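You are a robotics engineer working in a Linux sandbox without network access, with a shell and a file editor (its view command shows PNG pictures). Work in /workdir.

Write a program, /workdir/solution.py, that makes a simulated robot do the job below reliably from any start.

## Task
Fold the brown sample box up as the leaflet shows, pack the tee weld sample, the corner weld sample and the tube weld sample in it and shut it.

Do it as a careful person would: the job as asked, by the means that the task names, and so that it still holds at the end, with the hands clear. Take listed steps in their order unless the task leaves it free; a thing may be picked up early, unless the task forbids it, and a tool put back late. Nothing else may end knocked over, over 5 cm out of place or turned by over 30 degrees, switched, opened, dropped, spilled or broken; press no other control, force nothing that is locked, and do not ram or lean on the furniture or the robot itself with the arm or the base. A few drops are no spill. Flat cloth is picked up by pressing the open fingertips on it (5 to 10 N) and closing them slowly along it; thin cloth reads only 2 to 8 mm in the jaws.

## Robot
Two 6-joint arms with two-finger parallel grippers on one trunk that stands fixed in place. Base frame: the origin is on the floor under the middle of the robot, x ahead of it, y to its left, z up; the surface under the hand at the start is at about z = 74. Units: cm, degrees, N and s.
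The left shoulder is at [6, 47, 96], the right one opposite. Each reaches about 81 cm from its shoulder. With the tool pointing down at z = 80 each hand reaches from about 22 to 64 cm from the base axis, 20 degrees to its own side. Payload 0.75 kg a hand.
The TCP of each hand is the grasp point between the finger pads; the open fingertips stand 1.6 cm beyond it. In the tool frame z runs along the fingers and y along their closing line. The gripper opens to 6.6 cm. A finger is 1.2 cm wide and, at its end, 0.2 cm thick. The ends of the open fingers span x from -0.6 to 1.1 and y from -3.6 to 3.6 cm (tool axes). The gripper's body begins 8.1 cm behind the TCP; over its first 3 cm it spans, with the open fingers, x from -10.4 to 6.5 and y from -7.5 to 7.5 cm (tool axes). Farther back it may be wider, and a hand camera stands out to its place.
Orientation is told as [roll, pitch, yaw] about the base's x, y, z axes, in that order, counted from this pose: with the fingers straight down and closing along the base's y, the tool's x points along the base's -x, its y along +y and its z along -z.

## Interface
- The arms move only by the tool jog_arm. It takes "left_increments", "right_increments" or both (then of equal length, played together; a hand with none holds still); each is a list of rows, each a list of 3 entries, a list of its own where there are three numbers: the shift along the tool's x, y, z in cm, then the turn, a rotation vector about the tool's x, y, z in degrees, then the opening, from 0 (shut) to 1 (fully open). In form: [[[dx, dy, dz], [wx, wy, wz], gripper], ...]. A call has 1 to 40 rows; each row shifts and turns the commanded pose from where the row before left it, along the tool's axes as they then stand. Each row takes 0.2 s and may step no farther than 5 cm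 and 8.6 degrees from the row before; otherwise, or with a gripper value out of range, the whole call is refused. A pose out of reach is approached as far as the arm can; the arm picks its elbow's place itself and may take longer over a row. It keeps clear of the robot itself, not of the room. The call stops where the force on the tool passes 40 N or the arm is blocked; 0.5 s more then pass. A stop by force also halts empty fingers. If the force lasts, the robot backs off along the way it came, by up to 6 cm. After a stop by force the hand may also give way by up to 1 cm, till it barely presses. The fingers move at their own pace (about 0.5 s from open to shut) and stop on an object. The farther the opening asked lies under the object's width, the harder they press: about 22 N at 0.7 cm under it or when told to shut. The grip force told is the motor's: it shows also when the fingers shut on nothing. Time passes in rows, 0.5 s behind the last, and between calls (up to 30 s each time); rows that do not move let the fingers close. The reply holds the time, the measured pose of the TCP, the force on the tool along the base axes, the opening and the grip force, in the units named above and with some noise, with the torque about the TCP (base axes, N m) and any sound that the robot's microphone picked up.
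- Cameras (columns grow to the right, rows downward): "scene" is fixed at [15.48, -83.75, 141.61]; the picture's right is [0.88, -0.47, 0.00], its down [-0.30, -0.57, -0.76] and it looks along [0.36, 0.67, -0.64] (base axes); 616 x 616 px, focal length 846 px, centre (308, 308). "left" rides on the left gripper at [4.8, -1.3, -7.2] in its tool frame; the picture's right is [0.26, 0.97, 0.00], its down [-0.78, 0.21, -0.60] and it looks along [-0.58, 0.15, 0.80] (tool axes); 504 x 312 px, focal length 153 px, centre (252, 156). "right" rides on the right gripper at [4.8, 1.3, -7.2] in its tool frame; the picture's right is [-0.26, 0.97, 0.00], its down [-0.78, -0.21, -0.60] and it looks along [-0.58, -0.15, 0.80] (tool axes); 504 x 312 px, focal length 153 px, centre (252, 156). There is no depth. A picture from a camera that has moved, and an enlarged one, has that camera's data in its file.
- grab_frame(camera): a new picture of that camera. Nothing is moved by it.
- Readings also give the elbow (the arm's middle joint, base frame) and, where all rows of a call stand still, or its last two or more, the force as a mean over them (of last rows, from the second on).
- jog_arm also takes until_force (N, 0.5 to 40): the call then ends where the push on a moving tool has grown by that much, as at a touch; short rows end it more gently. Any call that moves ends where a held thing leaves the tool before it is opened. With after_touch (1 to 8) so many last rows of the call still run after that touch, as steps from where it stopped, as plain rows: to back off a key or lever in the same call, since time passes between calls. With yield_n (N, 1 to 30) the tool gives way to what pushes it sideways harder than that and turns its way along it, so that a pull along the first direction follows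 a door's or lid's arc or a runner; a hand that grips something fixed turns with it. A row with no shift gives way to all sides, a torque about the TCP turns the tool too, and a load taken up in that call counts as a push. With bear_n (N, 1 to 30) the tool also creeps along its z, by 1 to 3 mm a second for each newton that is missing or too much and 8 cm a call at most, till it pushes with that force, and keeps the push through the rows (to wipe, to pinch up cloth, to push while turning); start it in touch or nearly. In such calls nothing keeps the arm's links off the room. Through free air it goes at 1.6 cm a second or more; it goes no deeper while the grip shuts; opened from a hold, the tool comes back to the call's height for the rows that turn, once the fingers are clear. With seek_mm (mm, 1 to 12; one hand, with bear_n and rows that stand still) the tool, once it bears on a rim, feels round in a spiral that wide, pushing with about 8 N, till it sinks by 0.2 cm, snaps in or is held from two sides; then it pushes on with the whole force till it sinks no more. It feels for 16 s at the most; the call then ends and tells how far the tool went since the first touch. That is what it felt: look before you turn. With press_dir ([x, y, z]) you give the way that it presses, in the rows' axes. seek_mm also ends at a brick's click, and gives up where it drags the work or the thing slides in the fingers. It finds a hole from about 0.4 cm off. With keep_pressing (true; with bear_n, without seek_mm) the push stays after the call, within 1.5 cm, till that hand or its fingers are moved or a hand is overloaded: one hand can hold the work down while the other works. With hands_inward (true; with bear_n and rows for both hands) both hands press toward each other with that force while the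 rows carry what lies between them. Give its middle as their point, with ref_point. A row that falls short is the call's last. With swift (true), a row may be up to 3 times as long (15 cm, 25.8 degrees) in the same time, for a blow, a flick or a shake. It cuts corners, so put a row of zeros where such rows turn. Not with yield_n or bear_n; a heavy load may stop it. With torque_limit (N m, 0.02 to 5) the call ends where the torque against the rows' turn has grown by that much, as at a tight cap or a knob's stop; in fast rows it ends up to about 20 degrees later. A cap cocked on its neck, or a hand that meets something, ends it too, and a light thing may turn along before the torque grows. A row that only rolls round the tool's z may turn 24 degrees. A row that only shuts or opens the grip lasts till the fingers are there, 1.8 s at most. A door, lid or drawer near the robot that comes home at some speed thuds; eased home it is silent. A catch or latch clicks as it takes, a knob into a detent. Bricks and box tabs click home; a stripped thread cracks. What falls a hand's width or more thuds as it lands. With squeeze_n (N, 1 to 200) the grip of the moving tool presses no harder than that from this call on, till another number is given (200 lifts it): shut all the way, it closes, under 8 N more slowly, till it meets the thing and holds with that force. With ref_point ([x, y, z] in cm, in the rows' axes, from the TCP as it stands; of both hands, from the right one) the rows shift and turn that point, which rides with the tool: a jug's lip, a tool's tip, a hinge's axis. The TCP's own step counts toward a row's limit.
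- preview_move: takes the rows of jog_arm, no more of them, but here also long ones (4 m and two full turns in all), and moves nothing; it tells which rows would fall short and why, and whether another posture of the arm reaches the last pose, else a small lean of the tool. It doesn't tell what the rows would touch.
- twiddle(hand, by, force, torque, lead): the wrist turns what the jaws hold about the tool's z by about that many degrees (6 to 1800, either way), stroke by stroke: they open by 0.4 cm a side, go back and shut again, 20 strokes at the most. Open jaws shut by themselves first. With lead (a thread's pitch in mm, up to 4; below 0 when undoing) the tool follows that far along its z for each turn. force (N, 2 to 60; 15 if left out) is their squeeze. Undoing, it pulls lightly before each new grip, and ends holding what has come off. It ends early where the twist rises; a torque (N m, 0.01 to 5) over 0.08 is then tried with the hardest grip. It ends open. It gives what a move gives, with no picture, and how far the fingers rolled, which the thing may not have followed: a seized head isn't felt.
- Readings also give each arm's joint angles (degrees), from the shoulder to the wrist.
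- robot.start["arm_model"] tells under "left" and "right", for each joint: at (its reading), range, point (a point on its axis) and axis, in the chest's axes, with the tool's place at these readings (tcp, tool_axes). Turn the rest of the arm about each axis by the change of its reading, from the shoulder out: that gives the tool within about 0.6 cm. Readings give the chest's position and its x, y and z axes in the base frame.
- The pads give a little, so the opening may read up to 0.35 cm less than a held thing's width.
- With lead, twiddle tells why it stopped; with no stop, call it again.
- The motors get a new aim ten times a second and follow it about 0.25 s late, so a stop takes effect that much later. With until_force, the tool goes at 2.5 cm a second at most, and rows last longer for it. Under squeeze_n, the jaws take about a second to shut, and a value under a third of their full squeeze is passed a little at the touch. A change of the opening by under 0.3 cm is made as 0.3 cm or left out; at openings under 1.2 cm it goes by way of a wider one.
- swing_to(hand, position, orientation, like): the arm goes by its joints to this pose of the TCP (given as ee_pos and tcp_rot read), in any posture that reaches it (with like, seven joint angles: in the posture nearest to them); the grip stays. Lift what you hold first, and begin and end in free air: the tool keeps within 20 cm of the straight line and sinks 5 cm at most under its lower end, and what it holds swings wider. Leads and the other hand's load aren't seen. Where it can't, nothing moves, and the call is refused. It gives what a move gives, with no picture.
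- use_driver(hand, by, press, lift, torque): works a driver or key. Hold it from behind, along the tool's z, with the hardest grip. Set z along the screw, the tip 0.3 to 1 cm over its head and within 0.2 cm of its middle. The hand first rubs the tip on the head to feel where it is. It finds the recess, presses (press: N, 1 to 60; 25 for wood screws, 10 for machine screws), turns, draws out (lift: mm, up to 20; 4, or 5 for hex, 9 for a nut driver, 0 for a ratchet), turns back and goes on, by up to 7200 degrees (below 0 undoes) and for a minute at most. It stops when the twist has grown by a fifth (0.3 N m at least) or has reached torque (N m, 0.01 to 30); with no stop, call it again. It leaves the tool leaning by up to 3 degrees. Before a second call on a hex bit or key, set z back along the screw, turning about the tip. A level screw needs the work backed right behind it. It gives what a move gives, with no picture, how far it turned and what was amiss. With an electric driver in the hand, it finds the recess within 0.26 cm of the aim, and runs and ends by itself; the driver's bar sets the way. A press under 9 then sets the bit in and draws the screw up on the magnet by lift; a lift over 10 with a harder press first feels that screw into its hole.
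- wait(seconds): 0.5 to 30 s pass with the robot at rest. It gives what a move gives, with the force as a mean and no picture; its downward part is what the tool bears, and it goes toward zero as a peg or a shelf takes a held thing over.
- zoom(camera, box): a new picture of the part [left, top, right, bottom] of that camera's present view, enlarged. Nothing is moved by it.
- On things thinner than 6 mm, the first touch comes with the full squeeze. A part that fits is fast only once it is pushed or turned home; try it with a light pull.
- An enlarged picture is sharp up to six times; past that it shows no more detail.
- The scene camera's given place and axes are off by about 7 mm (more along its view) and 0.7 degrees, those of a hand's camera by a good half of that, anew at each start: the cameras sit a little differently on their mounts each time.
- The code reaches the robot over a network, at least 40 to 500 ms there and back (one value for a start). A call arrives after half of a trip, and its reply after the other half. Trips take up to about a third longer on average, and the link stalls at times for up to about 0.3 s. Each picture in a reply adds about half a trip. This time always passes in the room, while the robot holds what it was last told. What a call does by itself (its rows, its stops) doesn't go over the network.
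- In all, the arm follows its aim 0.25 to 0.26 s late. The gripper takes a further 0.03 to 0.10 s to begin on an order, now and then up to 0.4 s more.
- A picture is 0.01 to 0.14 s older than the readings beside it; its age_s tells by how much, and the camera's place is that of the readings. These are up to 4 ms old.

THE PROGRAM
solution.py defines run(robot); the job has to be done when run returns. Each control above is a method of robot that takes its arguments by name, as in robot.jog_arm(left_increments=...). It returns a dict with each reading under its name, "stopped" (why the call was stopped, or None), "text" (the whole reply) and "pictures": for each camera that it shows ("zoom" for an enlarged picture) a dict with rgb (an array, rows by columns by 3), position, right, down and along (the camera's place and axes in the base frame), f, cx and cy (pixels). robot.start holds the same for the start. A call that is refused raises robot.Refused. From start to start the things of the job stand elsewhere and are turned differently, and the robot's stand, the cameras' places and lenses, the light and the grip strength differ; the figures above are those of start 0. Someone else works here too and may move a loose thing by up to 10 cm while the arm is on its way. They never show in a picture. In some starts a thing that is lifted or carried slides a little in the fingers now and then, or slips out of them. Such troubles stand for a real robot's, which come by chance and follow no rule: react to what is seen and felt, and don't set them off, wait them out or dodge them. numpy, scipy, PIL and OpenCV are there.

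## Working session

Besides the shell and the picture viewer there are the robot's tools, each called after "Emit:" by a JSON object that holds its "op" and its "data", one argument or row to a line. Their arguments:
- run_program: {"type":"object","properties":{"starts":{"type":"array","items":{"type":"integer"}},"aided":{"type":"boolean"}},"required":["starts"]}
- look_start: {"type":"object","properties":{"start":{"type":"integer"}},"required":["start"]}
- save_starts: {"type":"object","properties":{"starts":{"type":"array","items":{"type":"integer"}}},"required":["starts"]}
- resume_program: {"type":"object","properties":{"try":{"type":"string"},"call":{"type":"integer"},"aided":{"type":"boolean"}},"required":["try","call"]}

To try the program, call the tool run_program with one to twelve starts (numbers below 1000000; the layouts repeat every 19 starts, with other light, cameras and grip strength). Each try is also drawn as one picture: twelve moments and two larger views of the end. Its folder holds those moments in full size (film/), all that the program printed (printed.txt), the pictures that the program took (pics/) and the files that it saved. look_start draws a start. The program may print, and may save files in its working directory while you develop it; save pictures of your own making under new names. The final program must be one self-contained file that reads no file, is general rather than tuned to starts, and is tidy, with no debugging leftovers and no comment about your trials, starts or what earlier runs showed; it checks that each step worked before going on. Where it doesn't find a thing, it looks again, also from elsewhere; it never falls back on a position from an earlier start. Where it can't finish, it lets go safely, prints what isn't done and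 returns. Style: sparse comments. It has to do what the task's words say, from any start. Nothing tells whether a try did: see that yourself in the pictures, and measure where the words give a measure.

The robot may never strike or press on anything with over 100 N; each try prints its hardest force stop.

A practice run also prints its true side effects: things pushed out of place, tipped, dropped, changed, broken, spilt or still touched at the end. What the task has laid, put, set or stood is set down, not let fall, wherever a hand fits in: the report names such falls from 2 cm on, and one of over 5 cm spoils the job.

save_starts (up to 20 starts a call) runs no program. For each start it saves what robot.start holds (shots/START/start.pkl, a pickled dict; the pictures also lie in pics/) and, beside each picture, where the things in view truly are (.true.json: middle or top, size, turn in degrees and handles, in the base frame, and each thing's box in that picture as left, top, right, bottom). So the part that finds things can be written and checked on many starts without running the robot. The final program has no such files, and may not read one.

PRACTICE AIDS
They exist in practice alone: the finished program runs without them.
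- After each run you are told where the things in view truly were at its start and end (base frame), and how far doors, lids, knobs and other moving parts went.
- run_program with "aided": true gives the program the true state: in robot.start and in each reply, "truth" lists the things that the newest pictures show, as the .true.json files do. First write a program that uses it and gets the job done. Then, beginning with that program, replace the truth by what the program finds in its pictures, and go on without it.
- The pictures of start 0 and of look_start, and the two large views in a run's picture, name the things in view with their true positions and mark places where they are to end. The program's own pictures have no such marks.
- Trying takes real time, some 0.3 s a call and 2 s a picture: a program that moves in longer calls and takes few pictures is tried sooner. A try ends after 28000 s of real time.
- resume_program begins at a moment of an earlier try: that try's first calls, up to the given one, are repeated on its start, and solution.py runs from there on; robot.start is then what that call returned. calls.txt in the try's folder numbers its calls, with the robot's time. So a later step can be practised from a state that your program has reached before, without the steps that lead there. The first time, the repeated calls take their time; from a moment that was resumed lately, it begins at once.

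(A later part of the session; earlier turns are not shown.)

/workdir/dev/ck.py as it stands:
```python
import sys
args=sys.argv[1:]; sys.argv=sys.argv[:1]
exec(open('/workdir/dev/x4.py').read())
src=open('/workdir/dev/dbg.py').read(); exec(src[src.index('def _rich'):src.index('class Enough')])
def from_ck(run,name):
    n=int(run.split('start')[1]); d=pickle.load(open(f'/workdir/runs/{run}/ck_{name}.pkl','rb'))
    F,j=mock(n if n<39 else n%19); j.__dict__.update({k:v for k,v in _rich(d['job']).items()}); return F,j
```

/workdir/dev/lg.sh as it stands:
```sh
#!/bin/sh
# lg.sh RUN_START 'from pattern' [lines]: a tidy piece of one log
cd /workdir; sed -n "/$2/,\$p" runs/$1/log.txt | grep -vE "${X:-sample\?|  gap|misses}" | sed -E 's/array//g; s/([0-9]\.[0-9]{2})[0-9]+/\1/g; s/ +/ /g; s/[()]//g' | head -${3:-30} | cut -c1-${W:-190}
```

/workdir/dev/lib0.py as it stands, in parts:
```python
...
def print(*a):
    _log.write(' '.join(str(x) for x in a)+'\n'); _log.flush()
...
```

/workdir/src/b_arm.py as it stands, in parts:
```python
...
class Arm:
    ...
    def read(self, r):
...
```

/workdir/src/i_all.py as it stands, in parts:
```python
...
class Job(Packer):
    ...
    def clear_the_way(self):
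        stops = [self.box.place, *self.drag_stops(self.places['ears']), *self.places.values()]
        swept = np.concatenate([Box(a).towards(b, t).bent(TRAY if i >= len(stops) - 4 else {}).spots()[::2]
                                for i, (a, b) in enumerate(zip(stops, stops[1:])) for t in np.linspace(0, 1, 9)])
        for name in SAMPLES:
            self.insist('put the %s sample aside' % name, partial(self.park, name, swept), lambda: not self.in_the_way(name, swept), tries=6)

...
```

```bash
cd /workdir; grep -n "pick_edge" src/*.py; cat src/g_lid.py
```

```text
src/f_fold.py:60:    def pick_edge(self, hand, plane, reach, angle, force):
src/f_fold.py:93:            table = self.pick_edge(hand, plane, HEIGHT, 42 + 5 * self.whim, 5 + self.whim)
# ---------------------------------------------------------------- the lid

STRADDLE = 6.
LEAVES = [('wing', -1), ('wing', 1), 'flap']
BACK_CREASE = vec(0, WALL_Y, HALF_CARD)


def outside(name, radius, **angles):
    """The point of a panel's outer face that lies this far from the middle of its crease, and the way into the panel there."""
    R, t = Box((0, 0, 0), angles).frames()[name]
    return R @ (PANELS[name].pivot + PANELS[name].away * radius - UP * HALF_CARD) + t - UP * TABLE, R[:, 2]


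def leaf_crease(name):
    """The middle of the crease of a wing or the flap, and the bearing away from the lid there."""
    return ((0, FLAP_Y), 90) if name == 'flap' else ((name[1] * WING_X, 15.7), 90 - 90 * name[1])


class Lidder(Folder):
    def carry_way(self, place, x, flip, lean):
        p, R = vec(x, -5.3, 1.6), tool(90 * flip - 90, lean, 0)
        boxes = [self.box.towards(place, t) for t in np.linspace(0, 1, 6)]
        way = [(self.box.local(box.world(p)), self.box.axes.T @ box.axes @ R, 0, NO_PUSH) for box in boxes]
        return [(p + UP * 7, R, 0.5, NO_PUSH)] + way

    def carry_plan(self, place):
        return Ways(partial(self.carry_way, place), lambda x, flip, lean: abs(x) / 10 + abs(lean) / 40, (0, -4, 4, -7, 7), FLIPS, (0, 15, -15, 30, -30))

    def carry(self, place):
        """Slides the box by its front wall to a place, or as far towards it as one grip allows."""
        if self.box.angles['base'] > 10:
            self.lower()
        stops = [self.box.towards(place, share).place for share in (1, 0.5, 0.25)]
        place = next((stop for stop in stops if self.share(self.carry_plan(stop))), None)
        if place is None:
            raise Trouble('no hand can move the box')
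        hand, *kind = self.set_up(self.carry_plan(place))
        way = self.carry_way(place, *kind)
        self.go(**{hand: [(*way[1][:2], 0.5), way[1]]}, rest=3, step=1)
        self.go(**{hand: way[1:]}, step=1, spin=4, rest=2)
        self.box = Box(place, self.box.angles)
        self.go(**{hand: [(None, None, 0.5), (), (), way[0]]})
        self.relook()

    def bend_way(self, name, skew, flip, first, peak):
        """The jaws take a wing or the flap from its edge and turn it about its crease."""
        L, t = Box((0, 0, 0), self.box.angles).frames()['lid']
        crease = L @ vec(*leaf_crease(name)[0], HALF_CARD) + t - UP * TABLE
        out, inner, along = L @ PANELS[name].away, L[:, 2], L[:, int(name != 'flap')]

        def point(a, back, low, grip):
            radial, normal = out * cos(a) + inner * sin(a), inner * cos(a) - out * sin(a)
            R = axes(-radial * cos(skew) - along * sin(skew), normal * flip)
            return crease + 1.2 * radial - low * inner - back * R[:, 2], R, grip, NO_PUSH

        rest = 0.6 * (peak - 15)
        return ([point(first, 5, 1, 1), point(first, 0, 1, 1), point(first, 0, 1, 0.2), point(first, 0, 0.5, 0)]
                + [point(a, 0, 0.5, 0) for a in (*np.linspace(first, peak, 5)[1:], (peak + rest) / 2, rest)]
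                + [point(rest, 0, 0.5, 0.6), point(rest, 5, 0.5, 0.6)])

    def bend_plan(self, name):
        skews, peaks = ((0, 20, -20, 40, -40), (85, 70)) if name == 'flap' else ((20, 30, 42, 55), (105, 85, 70))
        return (Ways(partial(self.bend_way, name), lambda skew, flip, first, peak: (peaks[0] - peak) / 60 + (first - 35) / 30 + abs(skew) / 100,
                     skews, FLIPS, (35, 45, 55), peaks), tip_holds([(0, 0.5), (4, 0.5), (-4, 0.5)], -90))

    def bend(self, name):
        if self.box.angles['base'] > 10:
            self.lower()
        hand, *kind = self.set_up(*self.bend_plan(name))
        way, self.doubts = self.bend_way(name, *kind), [any_angle(name, -24, 80)]
        self.go(**{hand: way[:2]}, free=True)
        self.go(**{hand: way[2:4]}, rest=2)
        self.go(**{hand: way[4:8]})
        peek(self, 'peak')
        self.go(**{hand: way[8:]})
        self.relook({name: 0.6 * (kind[3] - 20)})

    def crease_way(self, plane):
        """The inner fingertip holds the lid on the table while the outer one leans over and folds the leaf in."""
        way = [plane.finger(-3.8, 0.1 + plane.floor + 0.2 * sin(lean), -lean, gap, (-inward, -17), outer=False) for lean, gap, inward in (
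            (4, SPAN, 0), (9, 5.9, 1), (17, 5, 2), (24, 4.2, 2), (27, 3.3, 2), (26, 2.6, 2), (22, 2, 2), (15, 1.6, 2), (7, 1.5, 1))]
        raised = np.linspace(self.box.angles['back'] + 25, 5, 5)
        return [(BACK_CREASE + rx(a) @ (way[0][0] - BACK_CREASE), *way[0][1:3], NO_PUSH) for a in raised] + way

    def crease_plan(self, name):
        origin, outward = leaf_crease(name)
        return plane_ways(self.crease_way, [origin], outward, TILTS + (30, -30), slice(1, 10 if name == 'flap' else None, 2)), None

    def crease(self, name):
        """Wings are folded flat, so that they stand square; the flap less far, so that it will spring against the front wall."""
        hand, plane = self.set_up(self.crease_plan(name)[0])
        way, self.doubts = self.crease_way(plane), [STANCES, any_angle(name, 0, 120)]
        depth = 5 + (self.whim > 0.5) if name == 'flap' else 8 + (self.whim > 0)
        self.go(**{hand: way[1:5]}, step=1)
        self.go(**{hand: [way[5][:3], way[5]]}, step=0.5)
        self.box = self.box.bent({'back': 0, 'base': self.box.angles['base'] + self.box.angles['back']})
        peek(self, 'down', plane.outer(self.box, self.rig[hand]))
        self.go(**{hand: way[6:5 + depth]}, step=0.35, spin=3, rest=15)
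        peek(self, 'peak', plane.outer(self.box, self.rig[hand]))
        away = [plane.finger(-3.8, 0.2 + plane.floor + z, -lean, gap, (0, -force), outer=False)
                for lean, gap, force, z in ((22, 3.5, 3, 0), (15, 6, 0, 0), (15, 6, 0, 8))]
        self.go(**{hand: away})
        self.relook({name: 64 if name == 'flap' else 96})

    def lower_way(self, x, facing, lean, towards):
        R = tool(facing, lean, towards)
        way = [BACK_CREASE + rx(-a) @ (vec(x, 1.5, 0.4 + lowest(R)) - BACK_CREASE) for a in np.linspace(self.box.angles['base'] + 15, 0, 4)]
        return [(p, R, 0, NO_PUSH) for p in (way[0] + vec(0, 2, 6), *way, way[-1] + UP * 8)]

    def lower(self):
        """Tips the tray back onto its base."""
        hand, *kind = self.set_up(Ways(self.lower_way, lambda x, facing, lean, towards: lean / 30 + abs(x) / 20 + abs(sin(facing)) * 0.3,
                                       (0, -4, 4), range(0, 360, 45), (10, 20), (45, 90, 135), check=slice(0, None, 2)))
        self.doubts = [STANCES]
        self.go(**{hand: self.lower_way(*kind)[1:]}, step=1)
        self.relook({'base': 0, 'back': self.box.angles['base']})
        if self.box.angles['base'] > 10:
            raise Trouble('the tray stays reared up')
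        self.box = self.box.bent({'base': 0})

    def on_lid(self, lid, lean, facing, tilt, push):
        R = tool(facing, lean, 90) @ ry(tilt)
        p = outside('lid', 4.9, back=90, lid=lid)[0] + UP * 0.5 * abs(sin(tilt))
        return p + vec(0, cos(lean), -sin(lean)) * STRADDLE / 2, R, STRADDLE / SPAN, vec(*push)

    def shut_way(self, facing, tilt):
        """One finger draws the lid's top corner over with its slanted side, bearing down on it; the other ends up behind the back wall."""
        def corner(back, lid, lean, beyond, clear=0.):
            p = outside('lid', FLAP_Y - TOP_Y + HALF_CARD, back=back, lid=lid)[0]
            return (p - vec(0, sin(lean), cos(lean)) * beyond + vec(0, cos(lean), -sin(lean)) * (0.3 + 0.28 * beyond + clear + STRADDLE / 2),
                    tool(facing, lean, 90) @ ry(tilt), STRADDLE / SPAN, NO_PUSH)

        back, lid = self.box.angles['back'], self.box.angles['lid']
        return [corner(back, lid, 20, -4, 2), corner(back, lid, 20, 1.5, 2), corner(60, lid + 3, 16, 1.5), corner(80, lid + 6, 4, 1.7),
                corner(91, 12, -8, 2.5), corner(91, 24, -15, 4), corner(91, 35, -17, 5.2),
                *[self.on_lid(lid, lean, facing, tilt, (0, 0, -2.5)) for lid, lean in ((46, -8), (56, 8), (62, 20), (66, 32))]]

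    def tuck_way(self, lid, facing, lean, towards):
        """The shut fingertips push the flap in while the lid stands a little open, and go down with it."""
        R, way, rest = tool(facing, lean, towards), [], self.box.angles['flap']
        for lid, flap, radius, force in ((lid, rest - 35, 2.5, 0), (lid, rest, 2, 0), (lid, (rest + 108) / 2, 1.9, 3), (lid, 108, 1.8, 5), (79, 104, 1.6, 5)):
            p, inward = outside('flap', radius, back=89, lid=lid, flap=flap)
            way.append((p - inward * 0.3, R, 0, vec(0, force, 0)))
        return [(way[0][0] + vec(0, -3, 1), R, 0, NO_PUSH), *way]

    def shut_plan(self):
        return (Ways(partial(self.tuck_way, 66), lambda facing, lean, towards: abs(towards + 90) / 100 + 0.3 * abs(sin(facing)),
                     range(0, 360, 45), (20, 35, 50), range(-130, -49, 20), check=slice(1, None, 2)),
                Ways(self.shut_way, lambda facing, tilt: abs(tilt) / 40, (0, 180), (0, 15, -15, 30, -30)), True)

    def shut(self):
        other, tuck_kind, kind = self.agree(*self.shut_plan())
        hand = OTHER[other]
        self.hover(**{hand: self.shut_way(*kind)[0], other: self.local_aside(other)})
        if self.relook() > 2:
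            raise Trouble('the box has moved')
        way, stances = self.shut_way(*kind), [{'back': back, 'lid': lid} for back, lid in product(range(40, 91, 10), range(0, 91, 10))]
        self.doubts = [stances, any_angle('flap', 20, 110)]
        self.go(**{hand: way[1:] + [(None, None, None, (0, -2, -2.5))]}, step=0.7, spin=4)
        self.box = self.box.bent({'back': 91, 'lid': 65})
        self.hover(**{other: self.tuck_way(66, *tuck_kind)[0]})
        self.relook()
        snap(self, (0, 0, 5), 13, 'ready')
        tuck = self.tuck_way(self.box.angles['back'] + self.box.angles['lid'] - 88, *tuck_kind)
        self.doubts = [stances, any_angle('flap', 20, 110)]
        self.go(**{other: tuck[1:-1]}, step=0.5, rest=1)
        snap(self, (0, 0, 5), 13, 'pushed')
        self.go(**{hand: self.on_lid(80, 32, *kind, (0, -3, -6)), other: tuck[-1]}, step=0.3, rest=1)
        snap(self, (0, 0, 5), 13, 'in')
        self.go(**{hand: self.on_lid(84, 32, *kind, (0, 0, -6)), other: [(vec(0, -5.8, 5), None, None, NO_PUSH), tuck[0]]})
        self.go(**{hand: self.on_lid(91, 32, *kind, (0, 0, -5))}, step=0.3, rest=3)
        snap(self, (0, 0, 5), 13, 'down')
        self.go(**{hand: [(None, None, None, NO_PUSH), (way[-1][0] + vec(0, 1, 12),)]})
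        self.rig.wait(5)
        self.relook({'back': 88, 'lid': 94, 'flap': 84})
```

```bash
cd /workdir; cat dev/looks.py; cat dev/x4.py | head -60; cat dev/x6.py; ls runs/*/looks.pkl | wc -l
```

```text
import hashlib
src=open('/workdir/dev/dbg.py').read(); exec(src[src.index('def _rich'):src.index('class Enough')])
def load_looks(run):
    out=[]
    with open(f'/workdir/runs/{run}/looks.pkl','rb') as f:
        while True:
            try: out.append(pickle.load(f))
            except EOFError: break
    cache=f'/workdir/runs/{run}/md5.json'
    if not os.path.exists(cache):
        json.dump({hashlib.md5(np.ascontiguousarray(cv2.imread(p)[...,::-1]).tobytes()).hexdigest():p for p in glob.glob(f'/workdir/runs/{run}/pics/*.png') if 'zoom' not in p},open(cache,'w'))
    M=json.load(open(cache))
    for d in out:
        for v in d['views']: v['file']=M.get(v['md5'])
    return out
def view_of(v):
    a=v['axes']; return View(dict(rgb=cv2.imread(v['file'])[...,::-1],f=v['f'],cx=v['centre'][0],cy=v['centre'][1],position=v['eye'],right=a[:,0],down=a[:,1],along=a[:,2]))
def arm_of(d,h):
    a=Arm.__new__(Arm); a.shoulder=d['shoulders'][h]; a.name=h; return a
exec(open('/workdir/dev/lib.py').read()); exec(open('/workdir/dev/fake.py').read())
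LF=pickle.load(open('/workdir/dev/leaflets.pkl','rb')); HU=pickle.load(open('/workdir/dev/hulls.pkl','rb'))
def snap(*a,**k): pass
peek=save=spotted=looked=snap
def mock(n,place=None):
    F=Fake(start(n)); j=Job(F); T=truth_of(n); j.box=Box(place or [*T['box']['centre'][:2],T['box']['yaw']]); j.leaflet=LF[n%19]; j.table=HU[n%19]
    j.samples={k:vec(*T[k+' weld sample']['centre'][:2],T[k+' weld sample']['yaw']) for k in SAMPLES}
    j.view=lambda h:None
    def relook(h=()): j.doubts=[]; j.box=j.box.bent(dict(h)); return 0
    j.relook=relook; j.spot_samples=lambda *a:j.samples
    return F,j
if __name__=='__main__' and len(sys.argv)>1:
  for n in eval(sys.argv[1]):
    F,j=mock(n); out=[]
    def note(*a): out.append(f'{a[1][1]} m{a[1][2]:.1f} {time.time()-t:.0f}s' if a[1][1] is not None else 'NONE')
    t=time.time()
    try: j.plan_places()
    except Trouble: pass
    print(n,*out,flush=True)
# whole job on the kinematic stand-in
import sys
args=sys.argv[1:]; sys.argv=sys.argv[:1]
exec(open('/workdir/dev/x4.py').read())
JAWS={k:(-1,v[1]) for k,v in JAWS.items()}
for n in eval(args[0]):
    F,j=mock(n); out=[]; t=time.time()
    def note(*a):
        if a[0].startswith('TROUBLE'): out.append(str(a[1:]))
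        if len(args)>1: print(*a)
    def roll(orig=j.roll_front):
        orig(); j.box,j.locked=j.box.bent(TRAY),list(TRAY)
    j.roll_front=roll
    type(j).anchor=property(lambda s:None,lambda s,v:None)
    j.take_stock=lambda n:None; j.find_things=lambda:None; table_sides=lambda v:j.table
    try:
        for name,st in STAGES.items(): st(j); L=np.array(F.log); out.append(f'{F.clock:.0f}:{L.min(0)[1:].round(0).astype(int)}'); F.log=[]
    except Trouble as e: out.append('GAVE UP '+str(e))
    print(n,f'{time.time()-t:.0f}s',*out,flush=True)
34
```

```bash
cd /workdir; X='sample\?|  gap|misses|^share' W=190 dev/lg.sh 098_start60 'CHECKPOINT raised' 24; echo;  X='sample\?|  gap|misses|^share' W=190 dev/lg.sh 098_start59 'CHECKPOINT raised' 36 | sed -E 's/[lr]be=[0-9/-]+ //g'
```

```text
CHECKPOINT raised #237 t=416 real 580
drag {'left': [-6., 17.], 'right': [-0., 3.]} [ 39.5 -2.5 -44. ]
 look #241 t=421 477/5 ls=93/90 rs=87/86 lfe=96 rfe=93/91 lbe=90/97 rbe=93/92 fw=52/51 wt=0/1 [ 43.8 0.1 -55.9] err[0.2 1.1 2.1]
 look #251 t=435 476/6 ls=94/90 rs=89/86 lfe=95/87 rfe=93 lbe=90/97 rbe=92/92 fw=50/48 wt=0/1 [ 39.2 -1.9 -48.3] err[0.3 1. 1.7]
 dragged 5.0 1.44 7
drag {'left': [ 0., 17.], 'right': [-0., 3.]} [ 39.5 -2.5 -44. ]
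 look #255 t=437 502/4 ls=94/90 rs=88/86 lfe=94/87 rfe=93/91 lbe=90/97 rbe=92/92 fw=49/48 wt=0/1 [ 39.2 -1.9 -48.4] err[0.3 1. 1.6]
 look #265 t=449 528/5 ls=93/90 rs=88/86 lfe=93 rfe=93/91 lbe=90/97 rbe=92/92 fw=49/48 wt=0/1 iw=0/1 [ 39.4 -2. -48. ] err[0.3 1. 2. ]
 dragged 1.48 1.32 9
drag {'left': [-6., 17.], 'right': [-0., 3.]} [ 39.5 -2.5 -44. ]
 look #269 t=455 457/3 ls=92/90 rs=88/86 lfe=92/87 rfe=93 lbe=90/97 rbe=92/92 fw=50/48 wt=0/1 [ 39.3 -2. -47.9] err[0.2 1. 2.1]
 look #279 t=467 493/3 ls=93/90 rs=88/86 lfe=91 rfe=93/91 lbe=90/97 rbe=92/92 fw=49/48 wt=0/1 [ 39.8 -2.5 -44.5] err[0.3 1.1 1.5]
 dragged 1.32 0.26 9
STEP lock the front wall 0
 look #283 t=473 304/5 ls=96/90 rs=87/86 lfe=90/87 rfe=92/91 lbe=92/97 rbe=92/92 fw=50/48 wt=0/1 iw=0/1 [ 39.8 -2.6 -44.4] err[0.3 1. 1.6]
 look #288 t=480 327/4 ls=98/90 rs=93/91 lfe=89/88 rfe=91/91 lbe=94/97 rbe=92/92 fw=50/48 wt=0/1 iw=0/1 [ 39.8 -2.6 -44.5] err[0.2 1. 1.5]
 look #292 t=484 335/13 ls=94/90 rs=91/91 lfe=89/88 rfe=91/91 lbe=94/97 rbe=92/92 fw=50/48 wt=0/1 iw=0/1 [ 39.8 -2.7 -44.6] err[0.2 0.9 1.4]
 snap #297 t=495 up [ 0. 0.08 -0.06] ls=94/90 rs=91/91 lfe=89/89 rfe=91/91 lbe=94/97 rbe=92/92 fw=50/79 [ 40.6 -1.7 -44.6] err[0.5 1.1 2.4]
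 snap #299 t=497 over [-0.01 0.94 1.96] -0.05 ls=94/90 rs=91/91 lfe=89/91 rfe=91/91 lbe=94/97 rbe=92/92 fw=50/91 [ 40.6 -1.7 -44.6] err[0.5 1.1 2.4]
 snap #301 t=499 half [ 0.4 -0.59 -0.88] 0.01 ls=94/90 rs=91/90 lfe=89/89 rfe=91/92 lbe=94/97 rbe=92/92 fw=50/78 wt=0/3 iw=0/2 [ 40.6 -1.7 -44.6] err[0.5 1.1 2.4]
 snap #303 t=501 down [ 0.28 -0.31 -0.31] -0.04 ls=94/90 rs=91/90 lfe=89/89 rfe=91/92 lbe=94/97 rbe=92/92 fw=50/87 wt=0/2 iw=0/1 [ 40.6 -1.7 -44.6] err[0.5 1.1 2.4]
 snap #305 t=504 closed 0.24 [ 0.15 -0.76 -0.36] ls=94/89 rs=91/90 lfe=89/90 rfe=91/90 lbe=94/97 rbe=92/92 fw=50/90 wt=0/1 iw=0/1 [ 40.8 -1.5 -44.6] err[0.4 1. 2.4]
 look #314 t=526 331/0 ls=94/89 rs=92/89 lfe=89/88 rfe=92/90 lbe=94/97 rbe=92/92 fw=72/76 wt=6/3 iw=11/2 [ 40.6 -1.5 -44.5] err[0.2 1. 1.5]
STEP lock the front wall 1

CHECKPOINT raised #244 t=414 real 525
drag {'left': [-6., 17.], 'right': [0., 3.]} [ 39.5 -2.5 -44. ]
 look #248 t=419 497/10 ls=92/89 rs=90/87 lfe=95/89 rfe=95 fw=50/50 wt=0/1 [ 43.9 -1. -49.8] err[ 0.3 -0.3 -0.8]
 look #258 t=433 457/6 ls=94/89 rs=90/87 lfe=93/89 rfe=95 fw=48/48 wt=0/1 [ 39.2 -2.2 -46.5] err[ 0.2 -0.3 -0.5]
 dragged 4.62 0.84 7
STEP lock the front wall 0
 look #262 t=439 344/1 ls=93/89 rs=90/87 lfe=92/89 rfe=95/91 fw=48/48 wt=0/1 [ 39.2 -2.2 -46.7] err[ 0.2 -0.3 -0.7]
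 look #267 t=446 370/0 ls=96/92 rs=92/88 lfe=92/89 rfe=95/91 fw=48/48 wt=0/1 [ 39.1 -2. -46.7] err[ 0.1 -0.2 -0.7]
 look #271 t=453 392/53 ls=95/92 rs=93/88 lfe=91/89 rfe=95/91 fw=49/48 wt=0/1 [ 39.2 -2.1 -46.5] err[ 0.2 -0.3 -0.5]
 snap #276 t=463 up [0.26 0.01 0.02] ls=95/92 rs=93/88 lfe=91/108 rfe=95/108 fw=49/92 wt=0/21 iw=0/12 [ 39.2 -2. -46.5] err[ 0.2 -0.3 -0.5]
 snap #278 t=466 over [0.15 0.39 0.44] 0.04 ls=95/92 rs=93/88 lfe=91/95 rfe=95/95 fw=49/91 wt=0/56 iw=0/12 [ 39.2 -2. -46.5] err[ 0.2 -0.4 -0.5]
 snap #280 t=468 half [0.01 0.27 0.22] 0.1 ls=95/92 rs=93/90 lfe=91/90 rfe=95/90 fw=49/88 wt=0/99 iw=0/28 [ 39.2 -2. -46.5] err[ 0.2 -0.4 -0.5]
 snap #282 t=471 down [-0.09 0.16 0.25] 0.18 ls=95/92 rs=93/90 lfe=91/90 rfe=95/91 fw=49/89 wt=0/98 iw=0/41 [ 39.2 -1.9 -46.5] err[ 0.2 -0.3 -0.5]
TROUBLE lock the front wall TEST ABORT
 snap #283 t=471 ls=95/92 rs=93/90 lfe=91/90 rfe=95/91 fw=49/89 wt=0/98 iw=0/41 [ 39.2 -1.9 -46.5] err[ 0.2 -0.3 -0.5]
 look #289 t=480 527/5 ls=94/92 rs=93/88 lfe=91/89 rfe=95/89 fw=58/52 wt=16/57 iw=58/20 [ 39. -1.5 -45.1] err[ 0.2 -0.3 -1.1]
STEP lock the front wall 1
 look #293 t=486 459/18 ls=97/92 rs=93/88 lfe=91/89 rfe=95/89 fw=65/52 wt=13/57 iw=52/20 [ 39.1 -1.5 -45.2] err[ 0.3 -0.3 -1.2]
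 look #298 t=493 481/26 ls=97/92 rs=89/88 lfe=90/89 rfe=95/89 fw=65/52 wt=13/57 iw=51/20 [ 39.2 -1.6 -45.1] err[ 0.2 -0.3 -1.1]
 look #302 t=497 389/16 ls=96/92 rs=89/88 lfe=90/89 rfe=94/89 fw=57/52 wt=18/57 iw=56/20 [ 39.2 -1.6 -45.5] err[ 0.2 -0.3 -1.5]
 snap #307 t=505 up [0.9 0.77 1.45] ls=96/92 rs=89/90 lfe=90/99 rfe=94/94 fw=57/91 wt=18/92 iw=56/18 [ 39.3 -1.3 -45.5] err[ 0.3 -0.1 -1.5]
 snap #309 t=508 over [0.78 0.82 1.3 ] -0.16 ls=96/92 rs=89/89 lfe=90/90 rfe=94/88 fw=57/75 wt=18/91 iw=56/18 [ 39.4 -1.1 -45.5] err[ 0.3 -0.1 -1.5]
 snap #311 t=510 half [0.79 1.11 2.13] 0.01 ls=96/92 rs=89/90 lfe=90/90 rfe=94/94 fw=57/89 wt=18/97 iw=56/18 [ 39.4 -1.1 -45.5] err[ 0.3 -0.1 -1.5]
 STOP 312 stopped in row 4 right hand: the force on the tool passed its limit at 40 N the readings are from after the stop; th
TROUBLE lock the front wall a hand was stopped: stopped in row 4 right hand: the force on the tool passed its limit at 40 N the readings are from after the stop; the commanded pose is now th
 snap #313 t=512 ls=96/92 rs=89/91 lfe=90/95 rfe=94/95 fw=57/91 wt=18/86 iw=56/18 [ 39.4 -1.1 -45.5] err[ 0.3 -0.2 -1.5]
 look #319 t=520 561/31 ls=94/92 rs=89 lfe=90/90 rfe=94/92 fw=52/52 wt=34/57 iw=48/21 [ 41.3 -0. -39. ] err[ 0.2 -0.3 -1. ]
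drag {'left': [-0., 17.], 'right': [0., 3.]} [ 39.5 -2.5 -44. ]
 look #323 t=527 531/2 ls=95/92 rs=91/88 lfe=90 rfe=94/92 fw=51/52 wt=36/57 iw=48/21 [ 41.3 0. -39.1] err[ 0.2 -0.3 -1.1]
 look #333 t=539 585/3 ls=96/92 rs=91/88 lfe=90 rfe=94/92 fw=51/51 wt=37/57 iw=46/21 [ 40.1 -2.8 -41.7] err[ 0.3 -0.3 -0.7]
 dragged 3.1 0.78 7
STEP lock the front wall 2
 look #337 t=544 468/17 ls=94/92 rs=91/88 lfe=90/90 rfe=94/92 fw=54/51 wt=34/57 iw=41/21 [ 40.1 -2.8 -41.5] err[ 0.3 -0.3 -0.5]
 look #342 t=551 476/8 ls=92/92 rs=95/88 lfe=90/90 rfe=94/92 fw=54/51 wt=34/57 iw=41/21 [ 40.3 -3. -41.1] err[ 0.2 -0.4 -1.1]
 look #346 t=556 457/2 ls=96/92 rs=90/88 lfe=90/90 rfe=94/92 fw=52/51 wt=36/57 iw=43/21 [ 40.3 -3. -41.4] err[ 0.2 -0.4 -1.4]
 snap #351 t=564 up [-0.18 -0.05 -0.36] ls=96/92 rs=90/88 lfe=90/91 rfe=94/92 fw=52/91 wt=36/57 iw=43/21 [ 40.3 -2.5 -41.4] err[ 0.2 -0.1 -1.4]
```

```bash
cd /workdir; cat > /tmp/mem.py <<'E'
import sys,resource
exec(open('/workdir/dev/ck.py').read())
def note(*a): print(*[str(x)[:150] for x in a],resource.getrusage(0).ru_maxrss//1024,'MB',round(time.time()-t0))
t0=time.time()
F,j=from_ck('098_start64','survey'); print(j.leaflet.shape, j.samples, j.box.place)
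JAWS={k:(-1,v[1]) for k,v in JAWS.items()}
note('start'); j.clear_the_way(); note('end')
E
python3 /tmp/mem.py; tail -5 runs/098_start64/log.txt | cut -c1-200; cat runs/098_start64/printed.txt | tail -5
```

```text
(88, 4) {'tee': array([35.1, 21.1, -2. ]), 'corner': array([ 63.3,  20.5, 216. ]), 'tube': array([ 41.2, -18.4,  24. ])} [ 39.26  -0.77 -80.01]
start 98 MB 0
STEP put the tee sample aside 0 100 MB 0
transfer tee ('left', (((np.float64(-28.57920908671873), np.float64(0.7154279865176413), np.float64(78.00519291990906)), []), 180, (0, 0))) 503 MB 1
  gap 0.0 503 MB 1
  gap 0.0 503 MB 1
  gap 0.0 503 MB 1
  gap 0.0 503 MB 1
STEP put the corner sample aside 0 503 MB 1
transfer corner ('left', (((np.float64(-28.00398669922318), np.float64(18.383736315413305), np.float64(-63.994807080090936)), []), 180, (20, -18))) 503 MB 1
  gap 0.0 503 MB 1
  gap 0.0 503 MB 1
  gap 0.0 503 MB 1
  gap 0.0 503 MB 1
STEP put the tube sample aside 0 503 MB 2
transfer tube ('right', (((np.float64(28.189466520745615), np.float64(5.942039678090149), np.float64(104.00519291990906)), []), 45, (0, 0))) 1834 MB 5
  gap 0.0 1834 MB 5
  gap 0.0 1834 MB 5
  gap 0.0 1834 MB 5
  gap 0.0 1834 MB 5
end 1834 MB 5
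   sample? [53.  30.5] 1 corner [ 52.2  30.1 206. ] [0.75 0.94 0.49]
   sample? [53.  18.5] 1 corner [52.8 18.5 52. ] [0.32 0.43 0.3 ]
   sample? [46. 34.] 1 corner [ 46.5  33.6 316. ] [0.37 0.48 0.33]
  spotted #68 t=120 corner [ 52.2  30.1 206. ] err[  1.   -0.2 359. ]
STEP put the tube sample aside 0
```

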